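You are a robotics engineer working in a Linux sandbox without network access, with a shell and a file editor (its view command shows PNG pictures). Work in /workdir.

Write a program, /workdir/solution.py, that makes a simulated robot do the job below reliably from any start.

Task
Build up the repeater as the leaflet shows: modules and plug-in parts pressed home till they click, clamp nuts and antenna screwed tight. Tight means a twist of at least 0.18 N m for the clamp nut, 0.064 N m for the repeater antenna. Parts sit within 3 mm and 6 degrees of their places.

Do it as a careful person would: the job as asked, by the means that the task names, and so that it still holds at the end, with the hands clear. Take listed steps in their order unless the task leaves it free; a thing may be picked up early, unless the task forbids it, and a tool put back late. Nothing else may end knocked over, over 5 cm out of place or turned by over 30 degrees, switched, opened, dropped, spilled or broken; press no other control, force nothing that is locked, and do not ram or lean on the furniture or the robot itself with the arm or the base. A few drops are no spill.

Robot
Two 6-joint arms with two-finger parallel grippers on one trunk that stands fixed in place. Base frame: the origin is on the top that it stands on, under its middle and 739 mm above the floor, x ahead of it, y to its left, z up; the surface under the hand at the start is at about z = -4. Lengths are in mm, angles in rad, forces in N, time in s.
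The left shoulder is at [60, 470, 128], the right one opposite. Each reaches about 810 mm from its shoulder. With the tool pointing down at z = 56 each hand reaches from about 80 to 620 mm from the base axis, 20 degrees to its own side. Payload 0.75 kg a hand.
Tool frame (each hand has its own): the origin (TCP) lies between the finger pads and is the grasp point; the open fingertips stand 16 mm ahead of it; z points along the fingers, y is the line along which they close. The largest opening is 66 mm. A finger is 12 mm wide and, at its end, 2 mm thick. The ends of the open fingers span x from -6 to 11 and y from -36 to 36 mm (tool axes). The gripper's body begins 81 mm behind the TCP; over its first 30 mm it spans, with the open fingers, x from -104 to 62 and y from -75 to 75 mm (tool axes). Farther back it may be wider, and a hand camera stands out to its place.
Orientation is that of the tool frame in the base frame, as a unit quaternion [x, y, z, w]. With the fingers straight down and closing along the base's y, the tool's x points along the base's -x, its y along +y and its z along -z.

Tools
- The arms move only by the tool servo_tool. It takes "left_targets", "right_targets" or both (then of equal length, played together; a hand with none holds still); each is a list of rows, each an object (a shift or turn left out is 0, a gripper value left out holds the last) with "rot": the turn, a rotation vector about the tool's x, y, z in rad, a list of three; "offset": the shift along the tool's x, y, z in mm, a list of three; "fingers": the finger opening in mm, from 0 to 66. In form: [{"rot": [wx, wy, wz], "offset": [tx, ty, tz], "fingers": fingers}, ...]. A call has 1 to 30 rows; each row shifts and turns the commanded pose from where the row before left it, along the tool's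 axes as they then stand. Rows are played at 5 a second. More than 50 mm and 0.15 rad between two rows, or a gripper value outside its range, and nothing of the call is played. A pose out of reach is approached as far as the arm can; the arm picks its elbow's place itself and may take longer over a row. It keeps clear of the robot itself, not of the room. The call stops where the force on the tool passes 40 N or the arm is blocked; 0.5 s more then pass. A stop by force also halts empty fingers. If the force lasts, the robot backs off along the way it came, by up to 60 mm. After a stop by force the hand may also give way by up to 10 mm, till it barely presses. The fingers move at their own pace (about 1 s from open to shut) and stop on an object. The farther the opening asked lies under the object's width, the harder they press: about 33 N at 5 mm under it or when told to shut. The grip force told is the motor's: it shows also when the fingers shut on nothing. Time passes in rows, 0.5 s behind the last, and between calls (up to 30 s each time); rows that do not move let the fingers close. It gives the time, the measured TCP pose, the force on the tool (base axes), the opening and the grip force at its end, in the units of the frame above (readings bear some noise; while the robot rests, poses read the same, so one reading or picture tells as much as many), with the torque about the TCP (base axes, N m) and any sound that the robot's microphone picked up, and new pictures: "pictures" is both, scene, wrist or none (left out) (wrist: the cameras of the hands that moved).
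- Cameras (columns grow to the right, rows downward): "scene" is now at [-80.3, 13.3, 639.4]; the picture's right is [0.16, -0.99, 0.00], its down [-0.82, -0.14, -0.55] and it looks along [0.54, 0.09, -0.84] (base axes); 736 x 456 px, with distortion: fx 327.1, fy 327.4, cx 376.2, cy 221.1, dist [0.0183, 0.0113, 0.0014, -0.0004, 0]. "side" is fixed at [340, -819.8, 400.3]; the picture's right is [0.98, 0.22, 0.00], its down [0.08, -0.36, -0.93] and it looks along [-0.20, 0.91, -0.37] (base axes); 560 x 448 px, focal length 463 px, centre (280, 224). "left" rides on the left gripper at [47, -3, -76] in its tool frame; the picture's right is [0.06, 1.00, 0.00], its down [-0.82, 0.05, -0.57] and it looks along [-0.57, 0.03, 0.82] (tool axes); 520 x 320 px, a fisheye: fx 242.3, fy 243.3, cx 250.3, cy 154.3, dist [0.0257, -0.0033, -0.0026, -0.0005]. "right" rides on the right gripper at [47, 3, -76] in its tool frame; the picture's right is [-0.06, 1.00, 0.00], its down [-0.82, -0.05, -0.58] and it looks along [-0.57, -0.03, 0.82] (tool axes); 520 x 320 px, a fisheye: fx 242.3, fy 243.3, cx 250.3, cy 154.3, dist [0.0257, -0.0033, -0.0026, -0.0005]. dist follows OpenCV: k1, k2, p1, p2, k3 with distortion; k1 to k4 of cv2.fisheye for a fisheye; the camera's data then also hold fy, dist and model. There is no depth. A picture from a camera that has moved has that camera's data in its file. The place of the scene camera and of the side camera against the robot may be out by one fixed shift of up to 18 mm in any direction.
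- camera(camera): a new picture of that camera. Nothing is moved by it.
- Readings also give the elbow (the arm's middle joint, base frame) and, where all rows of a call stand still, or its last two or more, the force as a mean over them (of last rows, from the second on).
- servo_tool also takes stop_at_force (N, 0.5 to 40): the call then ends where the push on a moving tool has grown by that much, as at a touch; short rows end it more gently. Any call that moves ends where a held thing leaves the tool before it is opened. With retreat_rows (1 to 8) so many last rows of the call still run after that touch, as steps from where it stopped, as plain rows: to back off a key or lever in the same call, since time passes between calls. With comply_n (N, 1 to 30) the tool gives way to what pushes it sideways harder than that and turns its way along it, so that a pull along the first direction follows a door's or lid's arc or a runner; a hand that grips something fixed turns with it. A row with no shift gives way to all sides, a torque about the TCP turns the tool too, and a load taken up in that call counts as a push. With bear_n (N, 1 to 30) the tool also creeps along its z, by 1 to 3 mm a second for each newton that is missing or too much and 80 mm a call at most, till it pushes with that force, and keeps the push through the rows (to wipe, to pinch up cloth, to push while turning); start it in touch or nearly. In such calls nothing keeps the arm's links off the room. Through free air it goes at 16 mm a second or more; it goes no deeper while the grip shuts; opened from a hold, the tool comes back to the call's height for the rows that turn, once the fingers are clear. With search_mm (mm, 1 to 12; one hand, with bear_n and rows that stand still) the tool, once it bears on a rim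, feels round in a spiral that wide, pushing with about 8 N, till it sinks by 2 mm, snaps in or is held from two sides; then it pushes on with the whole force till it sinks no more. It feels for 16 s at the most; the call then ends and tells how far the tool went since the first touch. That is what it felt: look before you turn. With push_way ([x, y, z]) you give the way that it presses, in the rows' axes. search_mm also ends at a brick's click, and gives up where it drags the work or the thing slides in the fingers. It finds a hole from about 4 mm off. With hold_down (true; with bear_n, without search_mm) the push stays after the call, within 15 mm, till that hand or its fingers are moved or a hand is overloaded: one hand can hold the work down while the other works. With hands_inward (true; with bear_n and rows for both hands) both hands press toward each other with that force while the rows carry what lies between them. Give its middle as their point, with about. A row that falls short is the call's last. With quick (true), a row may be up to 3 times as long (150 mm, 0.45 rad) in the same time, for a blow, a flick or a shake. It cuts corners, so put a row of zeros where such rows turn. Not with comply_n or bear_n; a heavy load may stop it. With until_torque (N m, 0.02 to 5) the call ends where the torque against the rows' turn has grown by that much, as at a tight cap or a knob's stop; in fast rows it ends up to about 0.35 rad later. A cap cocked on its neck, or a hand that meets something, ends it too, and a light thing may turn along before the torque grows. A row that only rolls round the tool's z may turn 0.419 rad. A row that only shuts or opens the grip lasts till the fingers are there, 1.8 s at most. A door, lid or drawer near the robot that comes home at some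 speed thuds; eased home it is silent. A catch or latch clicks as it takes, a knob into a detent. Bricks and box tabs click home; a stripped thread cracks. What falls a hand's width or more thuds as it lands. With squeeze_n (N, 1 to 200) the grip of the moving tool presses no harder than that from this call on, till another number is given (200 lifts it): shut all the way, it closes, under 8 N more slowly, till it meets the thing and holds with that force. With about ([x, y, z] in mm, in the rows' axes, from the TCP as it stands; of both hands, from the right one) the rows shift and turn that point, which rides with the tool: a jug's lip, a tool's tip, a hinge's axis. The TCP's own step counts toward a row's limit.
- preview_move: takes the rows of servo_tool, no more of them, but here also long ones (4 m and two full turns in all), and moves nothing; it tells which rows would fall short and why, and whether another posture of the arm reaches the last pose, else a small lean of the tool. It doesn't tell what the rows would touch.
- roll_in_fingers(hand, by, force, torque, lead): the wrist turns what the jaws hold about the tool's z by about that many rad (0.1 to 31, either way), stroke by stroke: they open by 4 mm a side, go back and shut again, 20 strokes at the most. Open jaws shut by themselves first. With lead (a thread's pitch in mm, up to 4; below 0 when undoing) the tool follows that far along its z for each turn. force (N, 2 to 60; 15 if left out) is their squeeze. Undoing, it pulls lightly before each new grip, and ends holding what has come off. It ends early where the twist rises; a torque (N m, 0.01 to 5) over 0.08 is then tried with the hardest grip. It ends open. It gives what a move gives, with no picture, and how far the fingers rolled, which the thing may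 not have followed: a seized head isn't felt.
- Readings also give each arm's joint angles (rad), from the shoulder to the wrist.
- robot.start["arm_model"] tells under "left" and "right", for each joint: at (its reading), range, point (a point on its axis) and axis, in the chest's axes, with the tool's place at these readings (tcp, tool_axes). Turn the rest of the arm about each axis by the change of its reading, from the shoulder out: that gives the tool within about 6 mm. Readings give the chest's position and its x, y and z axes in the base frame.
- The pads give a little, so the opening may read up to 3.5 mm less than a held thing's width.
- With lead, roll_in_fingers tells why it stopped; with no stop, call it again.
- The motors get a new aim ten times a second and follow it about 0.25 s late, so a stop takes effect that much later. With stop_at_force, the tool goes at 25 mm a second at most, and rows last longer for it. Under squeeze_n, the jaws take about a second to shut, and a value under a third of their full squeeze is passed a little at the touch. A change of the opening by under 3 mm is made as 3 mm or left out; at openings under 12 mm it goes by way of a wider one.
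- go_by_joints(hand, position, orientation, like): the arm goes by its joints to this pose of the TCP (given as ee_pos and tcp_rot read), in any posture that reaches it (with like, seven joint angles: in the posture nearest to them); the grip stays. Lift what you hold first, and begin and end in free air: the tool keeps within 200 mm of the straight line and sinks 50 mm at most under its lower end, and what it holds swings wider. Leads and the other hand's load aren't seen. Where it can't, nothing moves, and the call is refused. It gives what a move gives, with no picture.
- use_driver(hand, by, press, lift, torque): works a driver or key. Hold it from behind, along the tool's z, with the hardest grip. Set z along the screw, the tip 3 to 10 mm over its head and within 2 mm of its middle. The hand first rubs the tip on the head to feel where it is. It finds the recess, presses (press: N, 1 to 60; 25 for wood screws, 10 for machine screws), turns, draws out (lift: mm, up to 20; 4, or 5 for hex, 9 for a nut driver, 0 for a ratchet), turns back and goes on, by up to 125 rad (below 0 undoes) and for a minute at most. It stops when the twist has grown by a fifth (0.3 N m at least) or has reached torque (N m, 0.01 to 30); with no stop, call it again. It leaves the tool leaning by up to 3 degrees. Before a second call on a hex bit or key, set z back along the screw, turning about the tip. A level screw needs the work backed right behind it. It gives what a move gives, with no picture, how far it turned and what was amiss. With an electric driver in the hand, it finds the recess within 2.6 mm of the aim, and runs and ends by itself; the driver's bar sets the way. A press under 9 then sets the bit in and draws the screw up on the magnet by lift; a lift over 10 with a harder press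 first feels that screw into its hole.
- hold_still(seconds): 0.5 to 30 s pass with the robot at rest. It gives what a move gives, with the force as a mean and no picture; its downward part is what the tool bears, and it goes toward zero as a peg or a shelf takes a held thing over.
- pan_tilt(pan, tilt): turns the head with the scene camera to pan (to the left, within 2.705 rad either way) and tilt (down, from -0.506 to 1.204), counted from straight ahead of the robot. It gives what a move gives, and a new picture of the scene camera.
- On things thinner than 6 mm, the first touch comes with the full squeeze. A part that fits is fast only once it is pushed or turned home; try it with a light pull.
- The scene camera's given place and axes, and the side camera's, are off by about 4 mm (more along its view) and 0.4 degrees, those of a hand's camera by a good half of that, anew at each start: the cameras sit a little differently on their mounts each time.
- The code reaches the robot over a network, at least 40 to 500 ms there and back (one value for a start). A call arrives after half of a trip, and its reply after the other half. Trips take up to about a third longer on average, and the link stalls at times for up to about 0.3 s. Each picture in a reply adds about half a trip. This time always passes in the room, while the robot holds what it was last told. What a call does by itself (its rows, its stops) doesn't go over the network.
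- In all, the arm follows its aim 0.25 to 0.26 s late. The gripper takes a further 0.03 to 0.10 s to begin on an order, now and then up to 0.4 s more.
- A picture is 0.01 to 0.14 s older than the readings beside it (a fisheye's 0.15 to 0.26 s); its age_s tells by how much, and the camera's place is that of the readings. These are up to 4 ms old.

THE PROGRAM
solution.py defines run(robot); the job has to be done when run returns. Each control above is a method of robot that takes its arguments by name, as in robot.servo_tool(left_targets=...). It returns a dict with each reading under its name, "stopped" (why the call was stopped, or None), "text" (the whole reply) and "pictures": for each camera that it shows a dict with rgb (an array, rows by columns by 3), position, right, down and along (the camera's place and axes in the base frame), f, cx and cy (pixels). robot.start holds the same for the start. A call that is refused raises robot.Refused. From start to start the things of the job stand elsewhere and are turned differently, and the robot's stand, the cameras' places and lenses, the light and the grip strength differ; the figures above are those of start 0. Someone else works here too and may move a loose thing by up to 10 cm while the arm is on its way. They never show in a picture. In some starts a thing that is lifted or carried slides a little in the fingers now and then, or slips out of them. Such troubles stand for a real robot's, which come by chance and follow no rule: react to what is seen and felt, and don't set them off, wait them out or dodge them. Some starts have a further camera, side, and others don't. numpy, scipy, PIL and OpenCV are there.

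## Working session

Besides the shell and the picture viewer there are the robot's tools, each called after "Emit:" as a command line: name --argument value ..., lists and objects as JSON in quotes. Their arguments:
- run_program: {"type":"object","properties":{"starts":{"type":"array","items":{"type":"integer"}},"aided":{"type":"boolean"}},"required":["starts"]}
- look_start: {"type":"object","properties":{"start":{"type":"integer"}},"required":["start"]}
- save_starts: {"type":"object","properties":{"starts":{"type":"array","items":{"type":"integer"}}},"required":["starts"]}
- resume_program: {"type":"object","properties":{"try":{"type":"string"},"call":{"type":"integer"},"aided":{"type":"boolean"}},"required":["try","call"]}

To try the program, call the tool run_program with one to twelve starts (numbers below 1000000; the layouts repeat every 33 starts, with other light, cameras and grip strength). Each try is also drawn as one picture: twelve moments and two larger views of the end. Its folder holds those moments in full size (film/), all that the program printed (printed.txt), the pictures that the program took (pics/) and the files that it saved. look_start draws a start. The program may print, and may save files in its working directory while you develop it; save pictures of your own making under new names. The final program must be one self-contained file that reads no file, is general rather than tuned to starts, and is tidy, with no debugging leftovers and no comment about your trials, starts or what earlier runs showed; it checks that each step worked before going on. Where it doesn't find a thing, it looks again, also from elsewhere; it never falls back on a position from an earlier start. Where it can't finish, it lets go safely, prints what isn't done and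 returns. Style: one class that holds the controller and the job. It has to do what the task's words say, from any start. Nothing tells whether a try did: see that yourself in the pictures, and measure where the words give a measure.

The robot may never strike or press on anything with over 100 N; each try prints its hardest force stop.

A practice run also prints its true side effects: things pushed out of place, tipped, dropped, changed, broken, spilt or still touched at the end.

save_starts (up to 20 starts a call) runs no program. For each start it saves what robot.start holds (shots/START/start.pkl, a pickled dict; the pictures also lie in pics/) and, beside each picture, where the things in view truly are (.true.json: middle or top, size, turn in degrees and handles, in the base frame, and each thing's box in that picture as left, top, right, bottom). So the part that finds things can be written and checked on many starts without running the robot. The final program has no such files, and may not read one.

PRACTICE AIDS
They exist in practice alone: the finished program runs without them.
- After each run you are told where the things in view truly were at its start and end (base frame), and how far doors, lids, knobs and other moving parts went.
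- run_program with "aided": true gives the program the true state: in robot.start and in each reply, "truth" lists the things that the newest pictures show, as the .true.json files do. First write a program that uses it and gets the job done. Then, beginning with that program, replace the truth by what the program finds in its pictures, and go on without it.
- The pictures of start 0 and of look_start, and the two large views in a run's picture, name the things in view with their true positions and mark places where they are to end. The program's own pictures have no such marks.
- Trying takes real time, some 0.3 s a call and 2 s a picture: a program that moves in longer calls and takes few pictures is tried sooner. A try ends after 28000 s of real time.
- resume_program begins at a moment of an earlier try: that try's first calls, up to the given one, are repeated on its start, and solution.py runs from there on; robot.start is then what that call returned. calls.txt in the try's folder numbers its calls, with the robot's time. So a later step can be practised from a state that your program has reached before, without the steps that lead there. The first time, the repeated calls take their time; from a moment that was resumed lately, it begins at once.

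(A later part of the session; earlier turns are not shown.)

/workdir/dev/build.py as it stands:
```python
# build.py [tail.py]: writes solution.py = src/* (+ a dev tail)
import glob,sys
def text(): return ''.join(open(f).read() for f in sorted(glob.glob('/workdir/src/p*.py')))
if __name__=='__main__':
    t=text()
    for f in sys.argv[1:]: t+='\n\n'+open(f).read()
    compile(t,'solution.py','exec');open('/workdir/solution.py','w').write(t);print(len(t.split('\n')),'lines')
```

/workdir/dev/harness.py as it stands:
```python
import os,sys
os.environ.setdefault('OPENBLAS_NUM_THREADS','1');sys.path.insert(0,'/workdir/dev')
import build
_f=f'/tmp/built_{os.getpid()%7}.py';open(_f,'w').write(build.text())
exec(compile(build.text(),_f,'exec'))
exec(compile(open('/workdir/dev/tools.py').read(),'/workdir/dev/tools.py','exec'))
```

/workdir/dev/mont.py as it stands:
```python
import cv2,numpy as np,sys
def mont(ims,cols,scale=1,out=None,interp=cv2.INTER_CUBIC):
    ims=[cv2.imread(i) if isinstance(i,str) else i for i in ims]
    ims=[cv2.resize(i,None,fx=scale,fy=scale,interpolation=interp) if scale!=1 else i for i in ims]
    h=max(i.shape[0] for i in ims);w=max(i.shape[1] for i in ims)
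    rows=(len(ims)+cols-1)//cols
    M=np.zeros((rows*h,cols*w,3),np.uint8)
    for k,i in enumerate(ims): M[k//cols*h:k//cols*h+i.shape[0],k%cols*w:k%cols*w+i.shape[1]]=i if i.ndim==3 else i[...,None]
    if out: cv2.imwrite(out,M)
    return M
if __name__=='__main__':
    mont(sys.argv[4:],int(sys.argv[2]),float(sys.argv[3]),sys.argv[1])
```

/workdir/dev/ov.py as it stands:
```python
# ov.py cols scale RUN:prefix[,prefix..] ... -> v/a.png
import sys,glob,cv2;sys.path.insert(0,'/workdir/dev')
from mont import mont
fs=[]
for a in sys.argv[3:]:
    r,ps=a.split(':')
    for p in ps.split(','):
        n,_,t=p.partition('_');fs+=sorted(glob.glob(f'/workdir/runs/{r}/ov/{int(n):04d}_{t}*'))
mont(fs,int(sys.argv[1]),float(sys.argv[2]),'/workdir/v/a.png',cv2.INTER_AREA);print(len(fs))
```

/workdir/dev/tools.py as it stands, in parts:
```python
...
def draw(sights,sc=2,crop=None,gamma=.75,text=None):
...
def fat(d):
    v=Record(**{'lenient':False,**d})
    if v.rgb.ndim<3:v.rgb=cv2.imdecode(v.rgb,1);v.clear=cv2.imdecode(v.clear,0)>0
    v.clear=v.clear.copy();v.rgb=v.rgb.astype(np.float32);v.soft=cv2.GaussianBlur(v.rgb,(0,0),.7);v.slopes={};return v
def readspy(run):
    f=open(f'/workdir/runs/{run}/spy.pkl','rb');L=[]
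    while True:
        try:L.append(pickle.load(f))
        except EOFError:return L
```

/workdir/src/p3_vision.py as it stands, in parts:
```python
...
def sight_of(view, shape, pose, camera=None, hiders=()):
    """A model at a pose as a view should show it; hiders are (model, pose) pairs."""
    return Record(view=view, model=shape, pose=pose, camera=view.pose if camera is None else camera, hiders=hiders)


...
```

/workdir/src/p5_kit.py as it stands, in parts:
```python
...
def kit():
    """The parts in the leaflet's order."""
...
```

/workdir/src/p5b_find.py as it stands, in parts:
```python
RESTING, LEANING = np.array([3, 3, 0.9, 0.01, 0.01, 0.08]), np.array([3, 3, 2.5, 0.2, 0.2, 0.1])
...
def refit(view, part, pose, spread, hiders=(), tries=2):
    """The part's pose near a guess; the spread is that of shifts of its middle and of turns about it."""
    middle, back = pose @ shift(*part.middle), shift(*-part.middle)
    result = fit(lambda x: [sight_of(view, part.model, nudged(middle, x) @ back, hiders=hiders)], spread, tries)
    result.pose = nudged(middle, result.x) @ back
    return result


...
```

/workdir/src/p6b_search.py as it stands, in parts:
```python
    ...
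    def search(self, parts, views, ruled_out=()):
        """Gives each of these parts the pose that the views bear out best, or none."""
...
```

Emit:
run_program --starts '[160,136,137,138,139,142,143,157,140]' --aided true

```text
start 160: the program ran to its end; ended at 526 s after 186 calls; force stops 0; side effects: none; picture: runs/018_start160/film.png
truly, at the start (base frame, mm): clamp bar middle [203.0, 83.0, 16.0], turned -89.0 degrees; power module middle [360.0, 607.0, 15.0], turned -47.0 degrees; receiver module middle [99.0, 113.0, 15.0], turned 7.0 degrees; control module middle [420.0, 368.0, 15.0], turned -87.0 degrees; transmitter module middle [258.0, 307.0, 15.0], turned 28.0 degrees; orange link plug middle [130.0, -231.0, 5.0], turned 125.0 degrees; white link plug middle [167.0, -326.0, 5.0], turned 128.0 degrees; black link plug middle [456.0, 47.0, 5.0], turned 52.0 degrees; purple channel crystal middle [137.0, -25.0, 4.0], turned 8.0 degrees; teal channel crystal middle [236.0, 96.0, 4.0], turned 23.0 degrees; pink channel crystal middle [217.0, -182.0, 4.0], turned -37.0 degrees; brown channel crystal middle [531.0, -206.0, 4.0], turned -100.0 degrees; blade fuse middle [236.0, -8.0, 3.0], turned 48.0 degrees; blade fuse middle [215.0, -93.0, 3.0], turned -77.0 degrees; plan key middle [272.0, -307.0, 30.0], turned -89.0 degrees; squelch knob middle [319.0, -392.0, 9.0], turned -4.0 degrees
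truly, at the end (base frame, mm): clamp bar middle [203.0, 83.0, 16.0], turned -89.0 degrees; power module middle [360.0, 607.0, 15.0], turned -47.0 degrees; receiver module middle [99.0, 113.0, 15.0], turned 7.0 degrees; control module middle [515.0, 361.0, 15.0], turned -86.0 degrees; transmitter module middle [258.0, 307.0, 15.0], turned 28.0 degrees; orange link plug middle [130.0, -231.0, 5.0], turned 125.0 degrees; white link plug middle [167.0, -326.0, 5.0], turned 128.0 degrees; black link plug middle [456.0, 47.0, 5.0], turned 52.0 degrees; purple channel crystal middle [137.0, -25.0, 4.0], turned 8.0 degrees; teal channel crystal middle [236.0, 96.0, 4.0], turned 23.0 degrees; pink channel crystal middle [217.0, -182.0, 4.0], turned -37.0 degrees; brown channel crystal middle [531.0, -206.0, 4.0], turned -100.0 degrees; blade fuse middle [236.0, -8.0, 3.0], turned 48.0 degrees; blade fuse middle [215.0, -93.0, 3.0], turned -77.0 degrees; plan key middle [272.0, -307.0, 30.0], turned -89.0 degrees; squelch knob middle [319.0, -392.0, 9.0], turned -4.0 degrees

start 136: the program ran to its end; ended at 479 s after 163 calls; force stops 0; side effects: none; picture: runs/018_start136/film.png
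truly, at the start (base frame, mm): clamp bar middle [225.0, 92.0, 10.0], turned -92.0 degrees; power module middle [269.0, 552.0, 9.0], turned 141.0 degrees; receiver module middle [93.0, 270.0, 9.0], turned 145.0 degrees; control module middle [420.0, 265.0, 9.0], turned 95.0 degrees; transmitter module middle [437.0, 389.0, 9.0], turned -152.0 degrees; orange link plug middle [574.0, -272.0, -1.0], turned -179.0 degrees; white link plug middle [169.0, -47.0, -1.0], turned 93.0 degrees; black link plug middle [328.0, -91.0, -1.0], turned 163.0 degrees; purple channel crystal middle [489.0, -20.0, -2.0], turned 43.0 degrees; teal channel crystal middle [568.0, -192.0, -2.0], turned -88.0 degrees; pink channel crystal middle [194.0, -126.0, -2.0], turned 107.0 degrees; brown channel crystal middle [190.0, -276.0, -2.0], turned -47.0 degrees; blade fuse middle [141.0, 85.0, -3.0], turned -114.0 degrees; blade fuse middle [166.0, -188.0, -3.0], turned -31.0 degrees; plan key middle [331.0, -323.0, 24.0], turned -86.0 degrees; squelch knob middle [570.0, -339.0, 2.0], turned 73.0 degrees
truly, at the end (base frame, mm): clamp bar middle [225.0, 92.0, 10.0], turned -92.0 degrees; power module middle [269.0, 552.0, 9.0], turned 141.0 degrees; receiver module middle [93.0, 270.0, 9.0], turned 145.0 degrees; control module middle [420.0, 265.0, 9.0], turned 95.0 degrees; transmitter module middle [437.0, 389.0, 9.0], turned -152.0 degrees; orange link plug middle [574.0, -272.0, -1.0], turned -179.0 degrees; white link plug middle [169.0, -47.0, -1.0], turned 93.0 degrees; black link plug middle [328.0, -91.0, -1.0], turned 163.0 degrees; purple channel crystal middle [489.0, -20.0, -2.0], turned 43.0 degrees; teal channel crystal middle [568.0, -192.0, -2.0], turned -88.0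 degrees; pink channel crystal middle [194.0, -126.0, -2.0], turned 107.0 degrees; brown channel crystal middle [190.0, -276.0, -2.0], turned -47.0 degrees; blade fuse middle [141.0, 85.0, -3.0], turned -114.0 degrees; blade fuse middle [166.0, -188.0, -3.0], turned -31.0 degrees; plan key middle [331.0, -323.0, 24.0], turned -86.0 degrees; squelch knob middle [570.0, -339.0, 2.0], turned 73.0 degrees

start 137: the program ran to its end; ended at 301 s after 134 calls; force stops 0; side effects: none; picture: runs/018_start137/film.png
truly, at the start (base frame, mm): clamp bar middle [214.0, 54.0, 10.0], turned -77.0 degrees; power module middle [375.0, 366.0, 23.0], turned -100.0 degrees; receiver module middle [170.0, 283.0, 9.0], turned 8.0 degrees; control module middle [395.0, 510.0, 9.0], turned 68.0 degrees; transmitter module middle [326.0, 252.0, 9.0], turned -10.0 degrees; orange link plug middle [600.0, -335.0, -1.0], turned 26.0 degrees; white link plug middle [216.0, -162.0, -1.0], turned -76.0 degrees; black link plug middle [140.0, -4.0, -1.0], turned 39.0 degrees; purple channel crystal middle [159.0, -212.0, -1.0], turned 110.0 degrees; teal channel crystal middle [523.0, -183.0, -1.0], turned -109.0 degrees; pink channel crystal middle [127.0, -332.0, -1.0], turned -27.0 degrees; brown channel crystal middle [295.0, -422.0, -1.0], turned 114.0 degrees; blade fuse middle [432.0, -114.0, -2.0], turned 68.0 degrees; blade fuse middle [471.0, -21.0, -2.0], turned -81.0 degrees; plan key middle [301.0, -349.0, 24.0], turned -87.0 degrees; squelch knob middle [515.0, -285.0, 2.0], turned -50.0 degrees
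truly, at the end (base frame, mm): clamp bar middle [214.0, 54.0, 10.0], turned -77.0 degrees; power module middle [375.0, 366.0, 23.0], turned -100.0 degrees; receiver module middle [170.0, 283.0, 9.0], turned 8.0 degrees; control module middle [395.0, 510.0, 9.0], turned 68.0 degrees; transmitter module middle [326.0, 252.0, 9.0], turned -10.0 degrees; orange link plug middle [600.0, -335.0, -1.0], turned 26.0 degrees; white link plug middle [216.0, -162.0, -1.0], turned -76.0 degrees; black link plug middle [140.0, -4.0, -1.0], turned 39.0 degrees; purple channel crystal middle [159.0, -212.0, -1.0], turned 110.0 degrees; teal channel crystal middle [523.0, -183.0, -1.0], turned -109.0 degrees; pink channel crystal middle [127.0, -332.0, -1.0], turned -27.0 degrees; brown channel crystal middle [295.0, -422.0, -1.0], turned 114.0 degrees; blade fuse middle [432.0, -114.0, -2.0], turned 68.0 degrees; blade fuse middle [471.0, -21.0, -2.0], turned -81.0 degrees; plan key middle [301.0, -349.0, 24.0], turned -87.0 degrees; squelch knob middle [515.0, -285.0, 2.0], turned -50.0 degrees

start 138: the program ran to its end; ended at 283 s after 134 calls; force stops 0; side effects: none; picture: runs/018_start138/film.png
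truly, at the start (base frame, mm): clamp bar middle [180.0, 45.0, 15.0], turned -88.0 degrees; power module middle [181.0, 276.0, 14.0], turned -49.0 degrees; receiver module middle [394.0, 243.0, 28.0], turned -94.0 degrees; control module middle [248.0, 498.0, 14.0], turned 165.0 degrees; transmitter module middle [479.0, 353.0, 14.0], turned -58.0 degrees; orange link plug middle [95.0, -320.0, 4.0], turned -132.0 degrees; white link plug middle [506.0, -228.0, 4.0], turned 113.0 degrees; black link plug middle [343.0, -114.0, 4.0], turned 175.0 degrees; purple channel crystal middle [128.0, -149.0, 3.0], turned -174.0 degrees; teal channel crystal middle [150.0, -307.0, 3.0], turned -67.0 degrees; pink channel crystal middle [441.0, -53.0, 3.0], turned 86.0 degrees; brown channel crystal middle [52.0, -94.0, 3.0], turned 172.0 degrees; blade fuse middle [442.0, -270.0, 2.0], turned -73.0 degrees; blade fuse middle [91.0, -228.0, 2.0], turned -90.0 degrees; plan key middle [231.0, -341.0, 29.0], turned -93.0 degrees; squelch knob middle [224.0, -181.0, 25.0], turned 56.0 degrees
truly, at the end (base frame, mm): clamp bar middle [180.0, 45.0, 15.0], turned -88.0 degrees; power module middle [181.0, 276.0, 14.0], turned -49.0 degrees; receiver module middle [394.0, 243.0, 28.0], turned -94.0 degrees; control module middle [248.0, 498.0, 14.0], turned 165.0 degrees; transmitter module middle [479.0, 353.0, 14.0], turned -58.0 degrees; orange link plug middle [95.0, -320.0, 4.0], turned -132.0 degrees; white link plug middle [506.0, -228.0, 4.0], turned 113.0 degrees; black link plug middle [343.0, -114.0, 4.0], turned 175.0 degrees; purple channel crystal middle [128.0, -149.0, 3.0], turned -174.0 degrees; teal channel crystal middle [150.0, -307.0, 3.0], turned -67.0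 degrees; pink channel crystal middle [441.0, -53.0, 3.0], turned 86.0 degrees; brown channel crystal middle [52.0, -94.0, 3.0], turned 172.0 degrees; blade fuse middle [442.0, -270.0, 2.0], turned -73.0 degrees; blade fuse middle [91.0, -228.0, 2.0], turned -90.0 degrees; plan key middle [231.0, -341.0, 29.0], turned -93.0 degrees; squelch knob middle [224.0, -181.0, 25.0], turned 56.0 degrees

start 139: the program ran to its end; ended at 328 s after 152 calls; force stops 0; side effects: none; picture: runs/018_start139/film.png
truly, at the start (base frame, mm): clamp bar middle [231.0, 76.0, 12.0], turned -89.0 degrees; power module middle [399.0, 345.0, 11.0], turned 88.0 degrees; receiver module middle [481.0, 118.0, 11.0], turned -176.0 degrees; control module middle [229.0, 511.0, 11.0], turned -136.0 degrees; transmitter module middle [221.0, 355.0, 11.0], turned 116.0 degrees; orange link plug middle [601.0, -219.0, 1.0], turned 177.0 degrees; white link plug middle [234.0, -399.0, 1.0], turned 5.0 degrees; black link plug middle [143.0, 31.0, 1.0], turned 122.0 degrees; purple channel crystal middle [131.0, -34.0, 0.0], turned 73.0 degrees; teal channel crystal middle [168.0, 169.0, 0.0], turned 50.0 degrees; pink channel crystal middle [407.0, -381.0, 0.0], turned 87.0 degrees; brown channel crystal middle [193.0, -66.0, 0.0], turned -170.0 degrees; blade fuse middle [217.0, -121.0, -1.0], turned -159.0 degrees; blade fuse middle [159.0, -188.0, -1.0], turned -136.0 degrees; plan key middle [307.0, -327.0, 26.0], turned -87.0 degrees; squelch knob middle [211.0, -334.0, 4.0], turned 119.0 degrees
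truly, at the end (base frame, mm): clamp bar middle [231.0, 76.0, 12.0], turned -89.0 degrees; power module middle [399.0, 345.0, 11.0], turned 88.0 degrees; receiver module middle [481.0, 118.0, 11.0], turned -176.0 degrees; control module middle [229.0, 511.0, 11.0], turned -136.0 degrees; transmitter module middle [221.0, 355.0, 11.0], turned 116.0 degrees; orange link plug middle [601.0, -219.0, 1.0], turned 177.0 degrees; white link plug middle [234.0, -399.0, 1.0], turned 5.0 degrees; black link plug middle [143.0, 31.0, 1.0], turned 122.0 degrees; purple channel crystal middle [131.0, -34.0, 0.0], turned 73.0 degrees; teal channel crystal middle [168.0, 169.0, 0.0], turned 50.0 degrees; pink channel crystal middle [407.0, -381.0, 0.0], turned 87.0 degrees; brown channel crystal middle [193.0, -66.0, 0.0], turned -170.0 degrees; blade fuse middle [217.0, -121.0, -1.0], turned -159.0 degrees; blade fuse middle [188.0, -232.0, -1.0], turned -133.0 degrees; plan key middle [307.0, -327.0, 26.0], turned -87.0 degrees; squelch knob middle [211.0, -334.0, 4.0], turned 119.0 degrees

start 142: the program ran to its end; ended at 311 s after 136 calls; force stops 0; side effects: none; picture: runs/018_start142/film.png
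truly, at the start (base frame, mm): clamp bar middle [208.0, 29.0, 8.0], turned -73.0 degrees; power module middle [210.0, 261.0, 7.0], turned 18.0 degrees; receiver module middle [514.0, 363.0, 7.0], turned 100.0 degrees; control module middle [423.0, 516.0, 7.0], turned 107.0 degrees; transmitter module middle [341.0, 400.0, 7.0], turned -106.0 degrees; orange link plug middle [484.0, -2.0, -3.0], turned -65.0 degrees; white link plug middle [157.0, -147.0, -3.0], turned -80.0 degrees; black link plug middle [346.0, -391.0, -3.0], turned 2.0 degrees; purple channel crystal middle [98.0, -282.0, -3.0], turned -142.0 degrees; teal channel crystal middle [253.0, -236.0, -3.0], turned 3.0 degrees; pink channel crystal middle [598.0, -266.0, -3.0], turned 75.0 degrees; brown channel crystal middle [442.0, -110.0, -3.0], turned 88.0 degrees; blade fuse middle [598.0, -196.0, -4.0], turned -159.0 degrees; blade fuse middle [406.0, -399.0, -4.0], turned -16.0 degrees; plan key middle [306.0, -339.0, 22.0], turned -90.0 degrees; squelch knob middle [549.0, -198.0, 0.0], turned 82.0 degrees
truly, at the end (base frame, mm): clamp bar middle [208.0, 29.0, 8.0], turned -73.0 degrees; power module middle [210.0, 261.0, 7.0], turned 18.0 degrees; receiver module middle [514.0, 363.0, 7.0], turned 100.0 degrees; control module middle [423.0, 516.0, 7.0], turned 107.0 degrees; transmitter module middle [341.0, 400.0, 7.0], turned -106.0 degrees; orange link plug middle [484.0, -2.0, -3.0], turned -65.0 degrees; white link plug middle [157.0, -147.0, -3.0], turned -80.0 degrees; black link plug middle [346.0, -391.0, -3.0], turned 2.0 degrees; purple channel crystal middle [98.0, -282.0, -3.0], turned -142.0 degrees; teal channel crystal middle [253.0, -236.0, -3.0], turned 3.0 degrees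; pink channel crystal middle [598.0, -266.0, -3.0], turned 75.0 degrees; brown channel crystal middle [442.0, -110.0, -3.0], turned 88.0 degrees; blade fuse middle [598.0, -196.0, -4.0], turned -159.0 degrees; blade fuse middle [406.0, -399.0, -4.0], turned -16.0 degrees; plan key middle [306.0, -339.0, 22.0], turned -90.0 degrees; squelch knob middle [549.0, -198.0, 0.0], turned 82.0 degrees

start 143: the program ran to its end; ended at 293 s after 141 calls; force stops 0; side effects: none; picture: runs/018_start143/film.png
truly, at the start (base frame, mm): clamp bar middle [224.0, 25.0, 9.0], turned -86.0 degrees; power module middle [459.0, 239.0, 8.0], turned 6.0 degrees; receiver module middle [310.0, 372.0, 8.0], turned -109.0 degrees; control module middle [485.0, 434.0, 8.0], turned 151.0 degrees; transmitter module middle [139.0, 306.0, 8.0], turned -14.0 degrees; orange link plug middle [102.0, -238.0, -2.0], turned -172.0 degrees; white link plug middle [478.0, -13.0, -2.0], turned 108.0 degrees; black link plug middle [258.0, -240.0, -2.0], turned 91.0 degrees; purple channel crystal middle [486.0, -72.0, -3.0], turned 75.0 degrees; teal channel crystal middle [201.0, -196.0, -3.0], turned 68.0 degrees; pink channel crystal middle [182.0, -269.0, -3.0], turned 172.0 degrees; brown channel crystal middle [214.0, -145.0, -3.0], turned 71.0 degrees; blade fuse middle [124.0, 49.0, -4.0], turned 108.0 degrees; blade fuse middle [135.0, -73.0, -4.0], turned -102.0 degrees; plan key middle [320.0, -358.0, 23.0], turned -86.0 degrees; squelch knob middle [232.0, -395.0, 1.0], turned -178.0 degrees
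truly, at the end (base frame, mm): clamp bar middle [224.0, 25.0, 9.0], turned -86.0 degrees; power module middle [459.0, 239.0, 8.0], turned 6.0 degrees; receiver module middle [310.0, 372.0, 8.0], turned -109.0 degrees; control module middle [485.0, 434.0, 8.0], turned 151.0 degrees; transmitter module middle [139.0, 306.0, 8.0], turned -14.0 degrees; orange link plug middle [102.0, -238.0, -2.0], turned -172.0 degrees; white link plug middle [478.0, -13.0, -2.0], turned 108.0 degrees; black link plug middle [258.0, -240.0, -2.0], turned 91.0 degrees; purple channel crystal middle [486.0, -72.0, -3.0], turned 75.0 degrees; teal channel crystal middle [201.0, -196.0, -3.0], turned 68.0 degrees; pink channel crystal middle [182.0, -269.0, -3.0], turned 172.0 degrees; brown channel crystal middle [214.0, -145.0, -3.0], turned 71.0 degrees; blade fuse middle [124.0, 49.0, -4.0], turned 108.0 degrees; blade fuse middle [135.0, -73.0, -4.0], turned -102.0 degrees; plan key middle [320.0, -358.0, 23.0], turned -86.0 degrees; squelch knob middle [232.0, -395.0, 1.0], turned -178.0 degrees

start 157: the program ran to its end; ended at 480 s after 166 calls; force stops 0; side effects: none; picture: runs/018_start157/film.png
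truly, at the start (base frame, mm): clamp bar middle [250.0, 100.0, 9.0], turned -93.0 degrees; power module middle [633.0, 358.0, 8.0], turned 79.0 degrees; receiver module middle [433.0, 283.0, 22.0], turned -81.0 degrees; control module middle [388.0, 418.0, 8.0], turned -167.0 degrees; transmitter module middle [268.0, 301.0, 8.0], turned 103.0 degrees; orange link plug middle [534.0, -235.0, -2.0], turned -162.0 degrees; white link plug middle [93.0, 14.0, -2.0], turned -40.0 degrees; black link plug middle [170.0, 99.0, -2.0], turned 138.0 degrees; purple channel crystal middle [346.0, -95.0, 6.0], turned -7.0 degrees; teal channel crystal middle [346.0, -82.0, -3.0], turned 175.0 degrees; pink channel crystal middle [550.0, -357.0, -3.0], turned -5.0 degrees; brown channel crystal middle [483.0, -51.0, -3.0], turned -9.0 degrees; blade fuse middle [160.0, -47.0, -4.0], turned 148.0 degrees; blade fuse middle [492.0, 22.0, -4.0], turned 17.0 degrees; plan key middle [268.0, -314.0, 23.0], turned -96.0 degrees; squelch knob middle [487.0, -315.0, 1.0], turned -141.0 degrees
truly, at the end (base frame, mm): clamp bar middle [250.0, 100.0, 9.0], turned -93.0 degrees; power module middle [633.0, 358.0, 8.0], turned 79.0 degrees; receiver module middle [433.0, 283.0, 22.0], turned -81.0 degrees; control module middle [388.0, 418.0, 8.0], turned -167.0 degrees; transmitter module middle [268.0, 301.0, 8.0], turned 103.0 degrees; orange link plug middle [534.0, -235.0, -2.0], turned -162.0 degrees; white link plug middle [93.0, 14.0, -2.0], turned -40.0 degrees; black link plug middle [170.0, 99.0, -2.0], turned 138.0 degrees; purple channel crystal middle [346.0, -95.0, 6.0], turned -7.0 degrees; teal channel crystal middle [346.0, -82.0, -3.0], turned 175.0 degrees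; pink channel crystal middle [550.0, -357.0, -3.0], turned -5.0 degrees; brown channel crystal middle [483.0, -51.0, -3.0], turned -9.0 degrees; blade fuse middle [212.0, -74.0, -4.0], turned 146.0 degrees; blade fuse middle [492.0, 22.0, -4.0], turned 17.0 degrees; plan key middle [268.0, -314.0, 23.0], turned -96.0 degrees; squelch knob middle [487.0, -315.0, 1.0], turned -141.0 degrees
control module it is not seen

start 140: the program ran to its end; ended at 391 s after 162 calls; force stops 0; side effects: none; picture: runs/018_start140/film.png
truly, at the start (base frame, mm): clamp bar middle [220.0, 192.0, 13.0], turned -89.0 degrees; power module middle [405.0, 482.0, 26.0], turned -81.0 degrees; receiver module middle [76.0, 301.0, 12.0], turned 79.0 degrees; control module middle [277.0, 615.0, 12.0], turned -53.0 degrees; transmitter module middle [389.0, 355.0, 12.0], turned 99.0 degrees; orange link plug middle [572.0, -132.0, 2.0], turned 126.0 degrees; white link plug middle [448.0, -324.0, 2.0], turned 179.0 degrees; black link plug middle [109.0, -135.0, 2.0], turned -135.0 degrees; purple channel crystal middle [188.0, -240.0, 2.0], turned 149.0 degrees; teal channel crystal middle [98.0, 50.0, 2.0], turned 1.0 degrees; pink channel crystal middle [212.0, -78.0, 2.0], turned -114.0 degrees; brown channel crystal middle [136.0, -292.0, 2.0], turned -43.0 degrees; blade fuse middle [176.0, 24.0, 1.0], turned 6.0 degrees; blade fuse middle [450.0, 11.0, 1.0], turned 129.0 degrees; plan key middle [295.0, -271.0, 27.0], turned -86.0 degrees; squelch knob middle [238.0, -33.0, 5.0], turned -174.0 degrees
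truly, at the end (base frame, mm): clamp bar middle [220.0, 192.0, 13.0], turned -89.0 degrees; power module middle [405.0, 482.0, 26.0], turned -81.0 degrees; receiver module middle [76.0, 301.0, 12.0], turned 79.0 degrees; control module middle [277.0, 615.0, 12.0], turned -53.0 degrees; transmitter module middle [471.0, 407.0, 12.0], turned 99.0 degrees; orange link plug middle [572.0, -132.0, 2.0], turned 126.0 degrees; white link plug middle [448.0, -324.0, 2.0], turned 179.0 degrees; black link plug middle [109.0, -135.0, 2.0], turned -135.0 degrees; purple channel crystal middle [188.0, -240.0, 2.0], turned 149.0 degrees; teal channel crystal middle [98.0, 50.0, 2.0], turned 1.0 degrees; pink channel crystal middle [212.0, -78.0, 2.0], turned -114.0 degrees; brown channel crystal middle [136.0, -292.0, 2.0], turned -43.0 degrees; blade fuse middle [176.0, 24.0, 1.0], turned 6.0 degrees; blade fuse middle [450.0, 11.0, 1.0], turned 129.0 degrees; plan key middle [295.0, -271.0, 27.0], turned -86.0 degrees; squelch knob middle [238.0, -33.0, 5.0], turned -174.0 degrees
```

```bash
cd /workdir && cat > dev/recs.py <<'EOF'
# recs.py regex cols size RUN... : crops of the inspect results
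from harness import *
import re
parts={p.name:p for p in kit()};ims=[];sz=int(sys.argv[3])
for run in sys.argv[4:]:
    for tag,n,d in readspy(run):
        if tag=='rec' and re.search(sys.argv[1],d['name']):
            v=fat(d['view']);p=parts[d['name']];r=refit(v,p,d['out'],RESTING*.01,(),0)
            ims.append(draw([sight_of(v,p.model,d['out'])],2,sz,text=f'{run[9:]}#{n} {r.share:.2f} {d["out"][2,2]:.0f}'))
mont(ims,int(sys.argv[2]),1,'/workdir/v/a.png');print(len(ims))
EOF
python dev/recs.py nut 8 170 $(ls runs | grep ^018); for r in $(ls runs | grep ^018); do echo $r; grep -E "inspect|SEARCH" runs/$r/dbg.txt | awk '{s=$0; if ($0 ~ /SEARCH/ || $0 ~ / 0\.[0-6][0-9] (True|False)/ || $0 ~ /False/) print s}' | sed 's/  */ /g' | cut -c1-120; done
```

```text
18
018_start136
#20 100 inspect power module left 0.98 False [-488. -70. 16.] [ 1. -0. -0.]
#21 105 inspect power module left 0.98 False [-488. -71. 16.] [ 1. 0. -0.]
#25 123 inspect receiver module left 0.99 False [-217. -264. 17.] [ 1. -0. -0.]
#26 129 inspect receiver module left 0.84 False [-219. -265. 16.] [-1. 0. -0.]
#29 144 inspect control module left 0.95 False [-189. 61. 16.] [ 1. 0. -0.]
#31 156 inspect transmitter module left 0.98 False [-312. 87. 17.] [-1. -0. -0.]
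#38 195 SEARCH black link [393. 106. 6.] 0.83*
#40 208 inspect black link right 0.26 True [378. 114. 24.] [ 0. -1. -0.]
#42 221 SEARCH black link [202. 26. 40.] 0.65 0.00 0.29 0.00 0.54 0.00 0.41 0.00 0.22 0.61 0.25 0.00 0.42 0.16 0.54 0.14
#43 228 inspect black link right 0.19 True [197. 23. 24.] [ 0. -1. -0.]
#60 310 SEARCH black link [154. -55. 6.] 0.30 0.17 0.63* 0.66 0.51 0.47 0.06 0.25 0.39 0.52 0.69 0.46 0.54 0.50 0.37 0.4
#62 333 inspect black link right 0.66 True [155. -55. 6.] [ 0. -1. -0.]
018_start137
#20 96 inspect power module left 0.93 False [-321. 36. 30.] [-0. 0. 1.]
#23 112 inspect receiver module left 0.99 False [-247. -170. 16.] [ 1. 0. -0.]
#24 118 inspect receiver module left 0.91 False [-247. -170. 15.] [ 1. 0. -0.]
#28 138 inspect control module left 0.93 False [-464. 63. 17.] [ 1. -0. -0.]
#30 151 inspect transmitter module left 0.95 False [-209. -18. 16.] [-1. 0. -0.]
#40 207 inspect rear fuse right 0.69 True [161. 72. 5.] [ 0. -1. -0.]
018_start138
#20 97 inspect power module left 0.99 False [-223. -154. 16.] [-1. 0. -0.]
#22 109 inspect receiver module left 0.92 False [-202. 61. 30.] [0. 0. 1.]
#24 119 inspect control module left 0.97 False [-449. -99. 16.] [ 1. 0. -0.]
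#25 124 inspect control module left 0.94 False [-449. -99. 16.] [ 1. 0. -0.]
#27 133 inspect control module left 0.84 False [-449. -99. 14.] [ 1. 0. -0.]
#30 147 inspect transmitter module left 0.99 False [-316. 141. 18.] [-1. -0. -0.]
#40 200 inspect rear fuse right 0.68 True [307. 138. 9.] [-0.1 -1. -0. ]
018_start139
#20 89 inspect power module left 0.99 False [-277. 53. 17.] [-1. 0. -0.]
#24 104 inspect receiver module left 0.98 False [-47. 124. 17.] [-1. -0. -0.]
#26 117 inspect control module left 0.97 False [-452. -109. 18.] [ 1. -0. -0.]
#27 120 inspect control module left 0.94 False [-452. -110. 18.] [ 1. -0. -0.]
#30 133 inspect transmitter module left 0.97 False [-296. -124. 17.] [ 1. 0. -0.]
#31 139 inspect transmitter module left 0.99 False [-296. -123. 17.] [ 1. -0. -0.]
#48 217 inspect rear fuse right 0.05 True [ 259. -199. 5.] [-0. -1. -0.]
#50 229 SEARCH rear fuse [ 290. -184. 4.] 0.94*
018_start140
#20 86 inspect power module left 0.92 False [-354. 86. 31.] [0. 0. 1.]
#23 101 inspect receiver module left 0.96 False [-194. -253. 15.] [ 1. -0. -0.]
#24 105 inspect receiver module left 0.96 False [-194. -251. 14.] [ 1. -0. -0.]
#27 118 inspect control module left 0.93 False [-493. -33. 15.] [ 1. 0. -0.]
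#28 124 inspect control module left 0.77 False [-494. -32. 16.] [ 1. 0. -0.]
#31 140 inspect transmitter module left 0.99 False [-228. 63. 16.] [ 1. 0. -0.]
#32 146 inspect transmitter module left 0.02 True [-224. 74. 30.] [ 0. -0. -1.]
#32 146 SEARCH transmitter module [-228. 63. 17.] 0.99*
#33 153 inspect transmitter module left 0.06 False [-242. 66. 30.] [ 0. -0. -1.]
#48 216 SEARCH transmitter module [-275. 148. 17.] 0.96*
#49 228 inspect transmitter module left 0.99 False [-275. 148. 18.] [ 1. -0. -0.]
#63 293 inspect rear fuse left 0.56 True [118. 103. 5.] [-0. -1. 0.]
#68 318 inspect purple crystal right 0.68 True [ 354. -175. 5.] [ 0. -1. -0.]
018_start142
#20 101 inspect power module left 0.99 False [-211. -167. 16.] [ 1. -0. -0.]
#24 121 inspect receiver module left 0.98 False [-311. 137. 17.] [ 1. 0. -0.]
#26 133 inspect control module left 0.95 False [-466. 46. 17.] [1. 0. 0.]
#28 145 inspect transmitter module left 0.99 False [-349. -35. 16.] [-1. 0. 0.]
018_start143
#19 92 inspect power module left 0.99 False [-194. 117. 16.] [-1. 0. -0.]
#22 105 inspect receiver module left 0.98 False [-339. -20. 17.] [ 1. 0. -0.]
#24 117 inspect control module left 0.92 False [-388. 160. 16.] [ 1. 0. -0.]
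#27 130 inspect transmitter module left 0.99 False [-288. -196. 18.] [-1. -0. 0.]
#28 135 inspect transmitter module left 0.84 False [-289. -196. 17.] [1. 0. 0.]
018_start157
#20 103 inspect power module left 0.98 False [-315. 224. 17.] [ 1. -0. -0.]
#22 116 inspect receiver module left 0.93 False [-220. 33. 30.] [0. 0. 1.]
#24 129 inspect control module left 0.92 False [-350. -27. 16.] [ 1. -0. -0.]
#25 134 inspect control module left 0.33 True [-349. -27. 16.] [ 1. -0. -0.]
#25 134 SEARCH control module [-350. -27. 17.] 0.94*
#26 142 inspect control module left 0.67 False [-350. -27. 16.] [ 1. 0. -0.]
#27 150 inspect control module left 0.32 True [-349. -26. 16.] [ 1. 0. -0.]
#42 221 SEARCH control module None 
#43 240 inspect transmitter module left 0.99 False [-222. -135. 17.] [-1. 0. -0.]
#56 301 inspect white link left 0.57 True [-66. 8. 15.] [ 0. -1. -0.3]
#57 306 inspect black link left 0.65 True [ -11. -211. 4.] [-0. -1. 0.1]
#61 327 inspect rear fuse right 0.00 True [ 144. -195. 5.] [ 0. -1. 0.]
#65 344 SEARCH rear fuse [ 157. -150. 4.] 0.66 0.85*
#66 348 inspect rear fuse right 0.63 True [ 157. -151. 5.] [-0. -1. -0.]
#74 391 inspect teal crystal right 0.65 True [137. -18. 5.] [ 0. -1. 0.]
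018_start160
#20 97 inspect power module left 0.99 False [-522. 26. 17.] [ 1. 0. -0.]
#24 114 inspect receiver module left 0.99 False [ -32. -237. 16.] [ 1. -0. 0.]
#27 127 inspect control module left 0.95 False [-283. 85. 17.] [ 1. 0. -0.]
#28 132 inspect control module left 0.06 False [-279. 96. 25.] [ 0. -0. -1.]
#28 132 SEARCH control module [-283. 85. 17.] 0.95*
#30 141 inspect control module left 0.13 False [-268. 86. 17.] [-1. 0. 0.]
#44 205 SEARCH control module [-275. 181. 16.] 0.85*
#45 221 inspect control module left 0.95 False [-275. 180. 17.] [ 1. 0. -0.]
#48 235 inspect transmitter module left 0.99 False [-224. -77. 17.] [-1. 0. -0.]
#60 290 inspect black link left 0.54 True [ 36. 120. 6.] [ 0. -1. 0.]
#77 369 inspect squelch knob right 0.32 True [361. 49. 28.] [ 0. -1. -0.]
#80 382 SEARCH squelch knob [425. 118. 9.] 0.36 0.00 0.36 0.00 0.41 0.00 0.40 0.50 0.21 0.16 0.21 0.22 0.47 0.00 0.38 0.
#81 388 inspect squelch knob right 0.03 True [408. 124. 10.] [ 0. -1. 0.]
#96 454 SEARCH squelch knob [ 401. -165. 10.] 0.32 0.29 0.39 0.51 0.45 0.61 0.49 0.53 0.67* 0.40 0.45 0.48 0.42 0.41 0.4
#98 475 inspect squelch knob right 0.56 True [ 392. -176. 10.] [ 0. -1. -0.]
```

View /workdir/v/a.png

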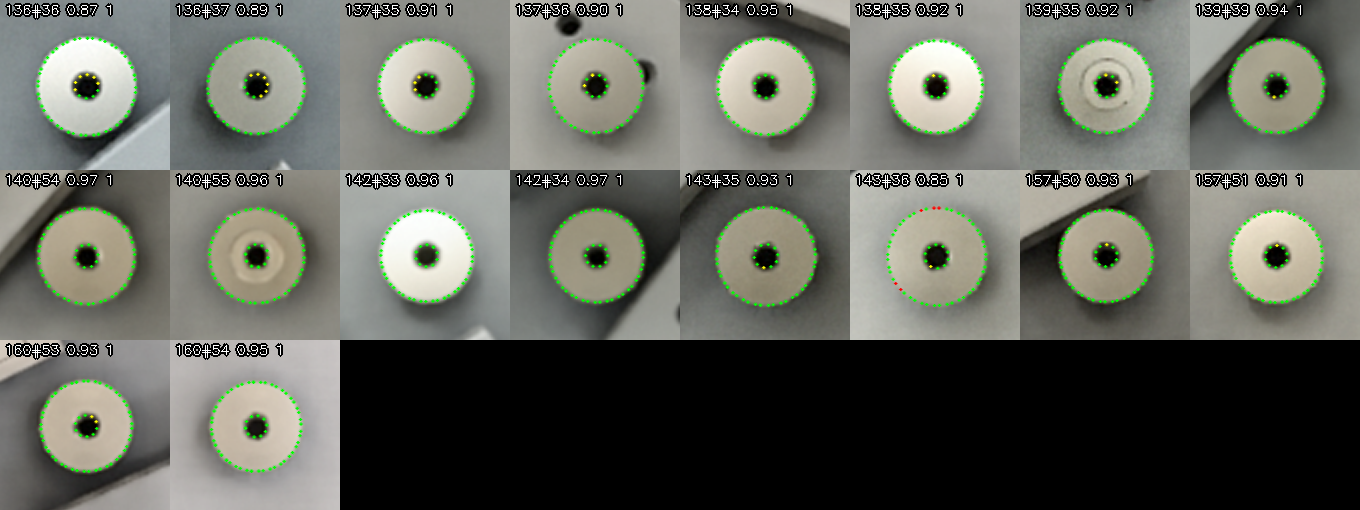

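```bash
cd /workdir && python dev/ov.py 3 0.5 018_start157:25,27,56,57,66,74 018_start160:60,77,98 018_start136:40,62 018_start140:63
```

```text
12
```

View /workdir/v/a.png

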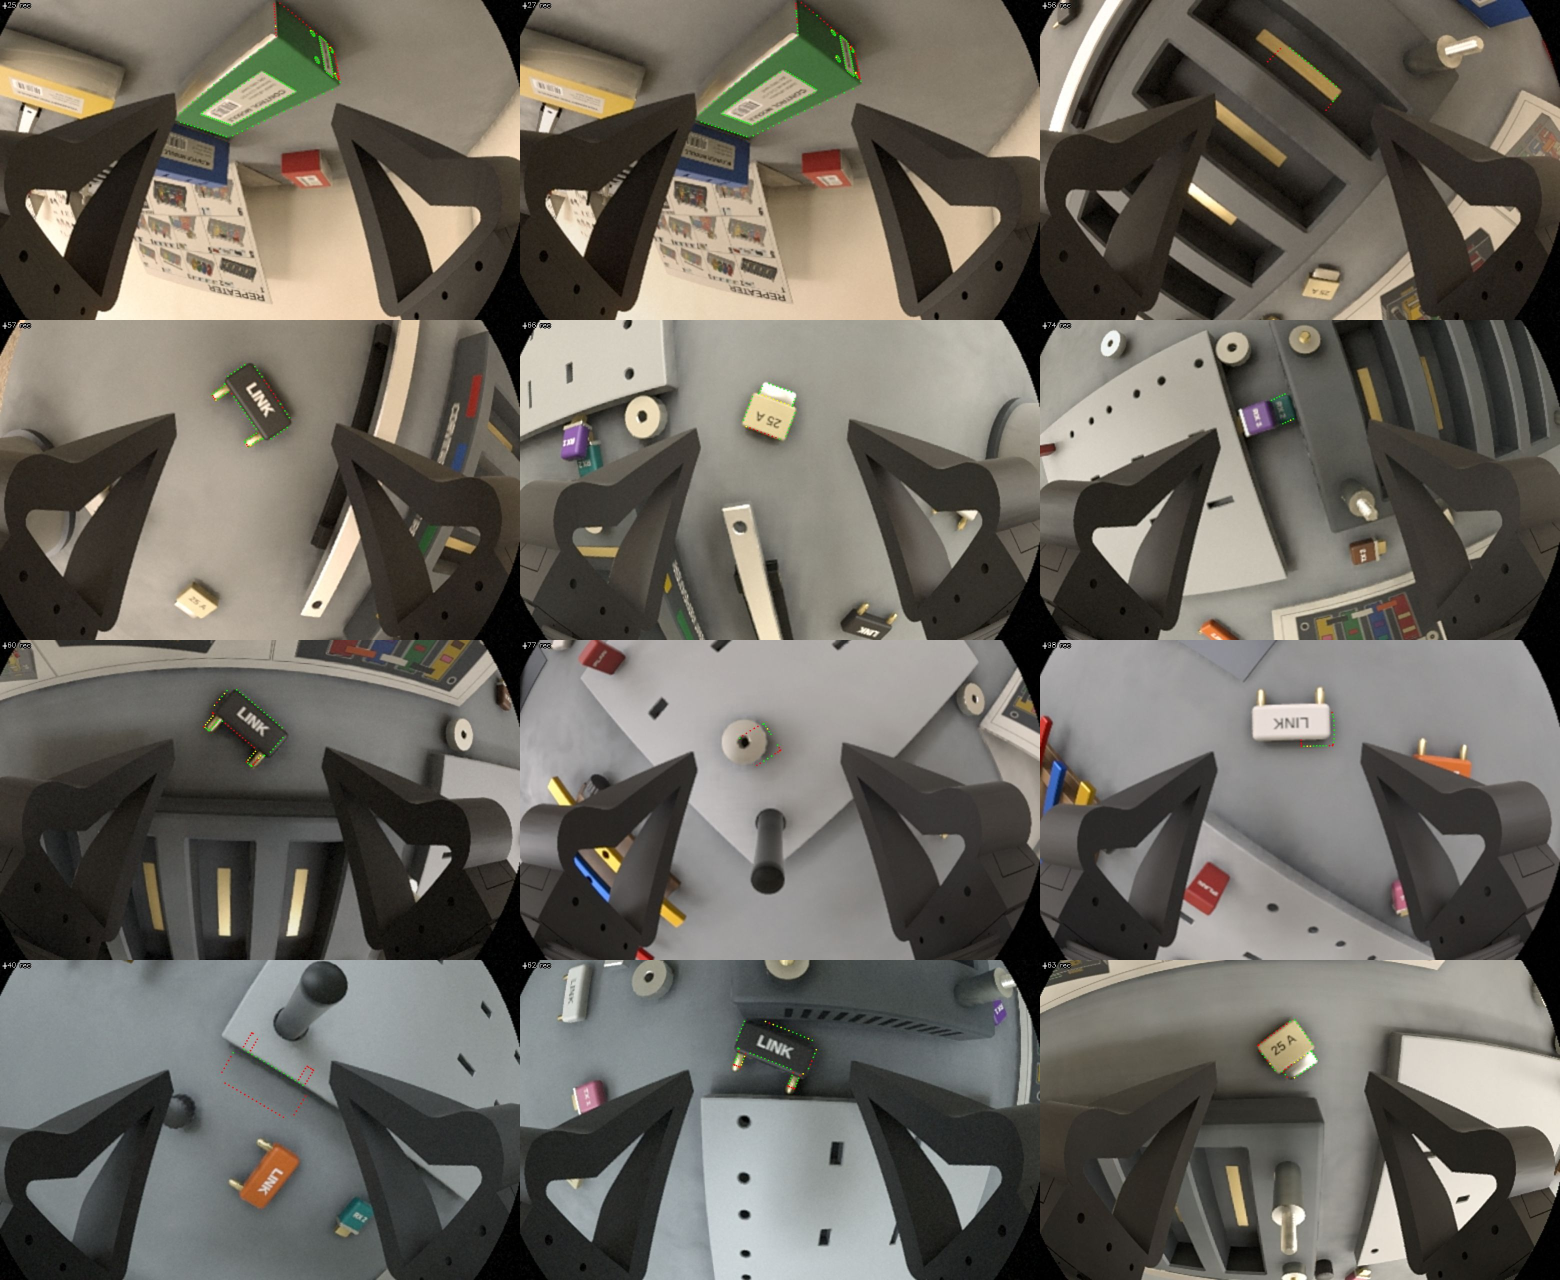

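```bash
cd /workdir && python dev/recs.py 'fuse' 9 170 $(ls runs | grep ^018) && cp v/a.png v/b.png && python dev/recs.py 'white|black|knob' 8 200 $(ls runs | grep ^018) && python dev/mont.py v/c.png 1 1 v/b.png v/a.png && python -c "
import cv2,numpy as np
a=cv2.imread('v/a.png');b=cv2.imread('v/b.png');w=max(a.shape[1],b.shape[1]);p=lambda i:np.pad(i,((0,0),(0,w-i.shape[1]),(0,0)));cv2.imwrite('v/a.png',np.vstack([p(b),p(a)]))"
```

```text
20
31
```

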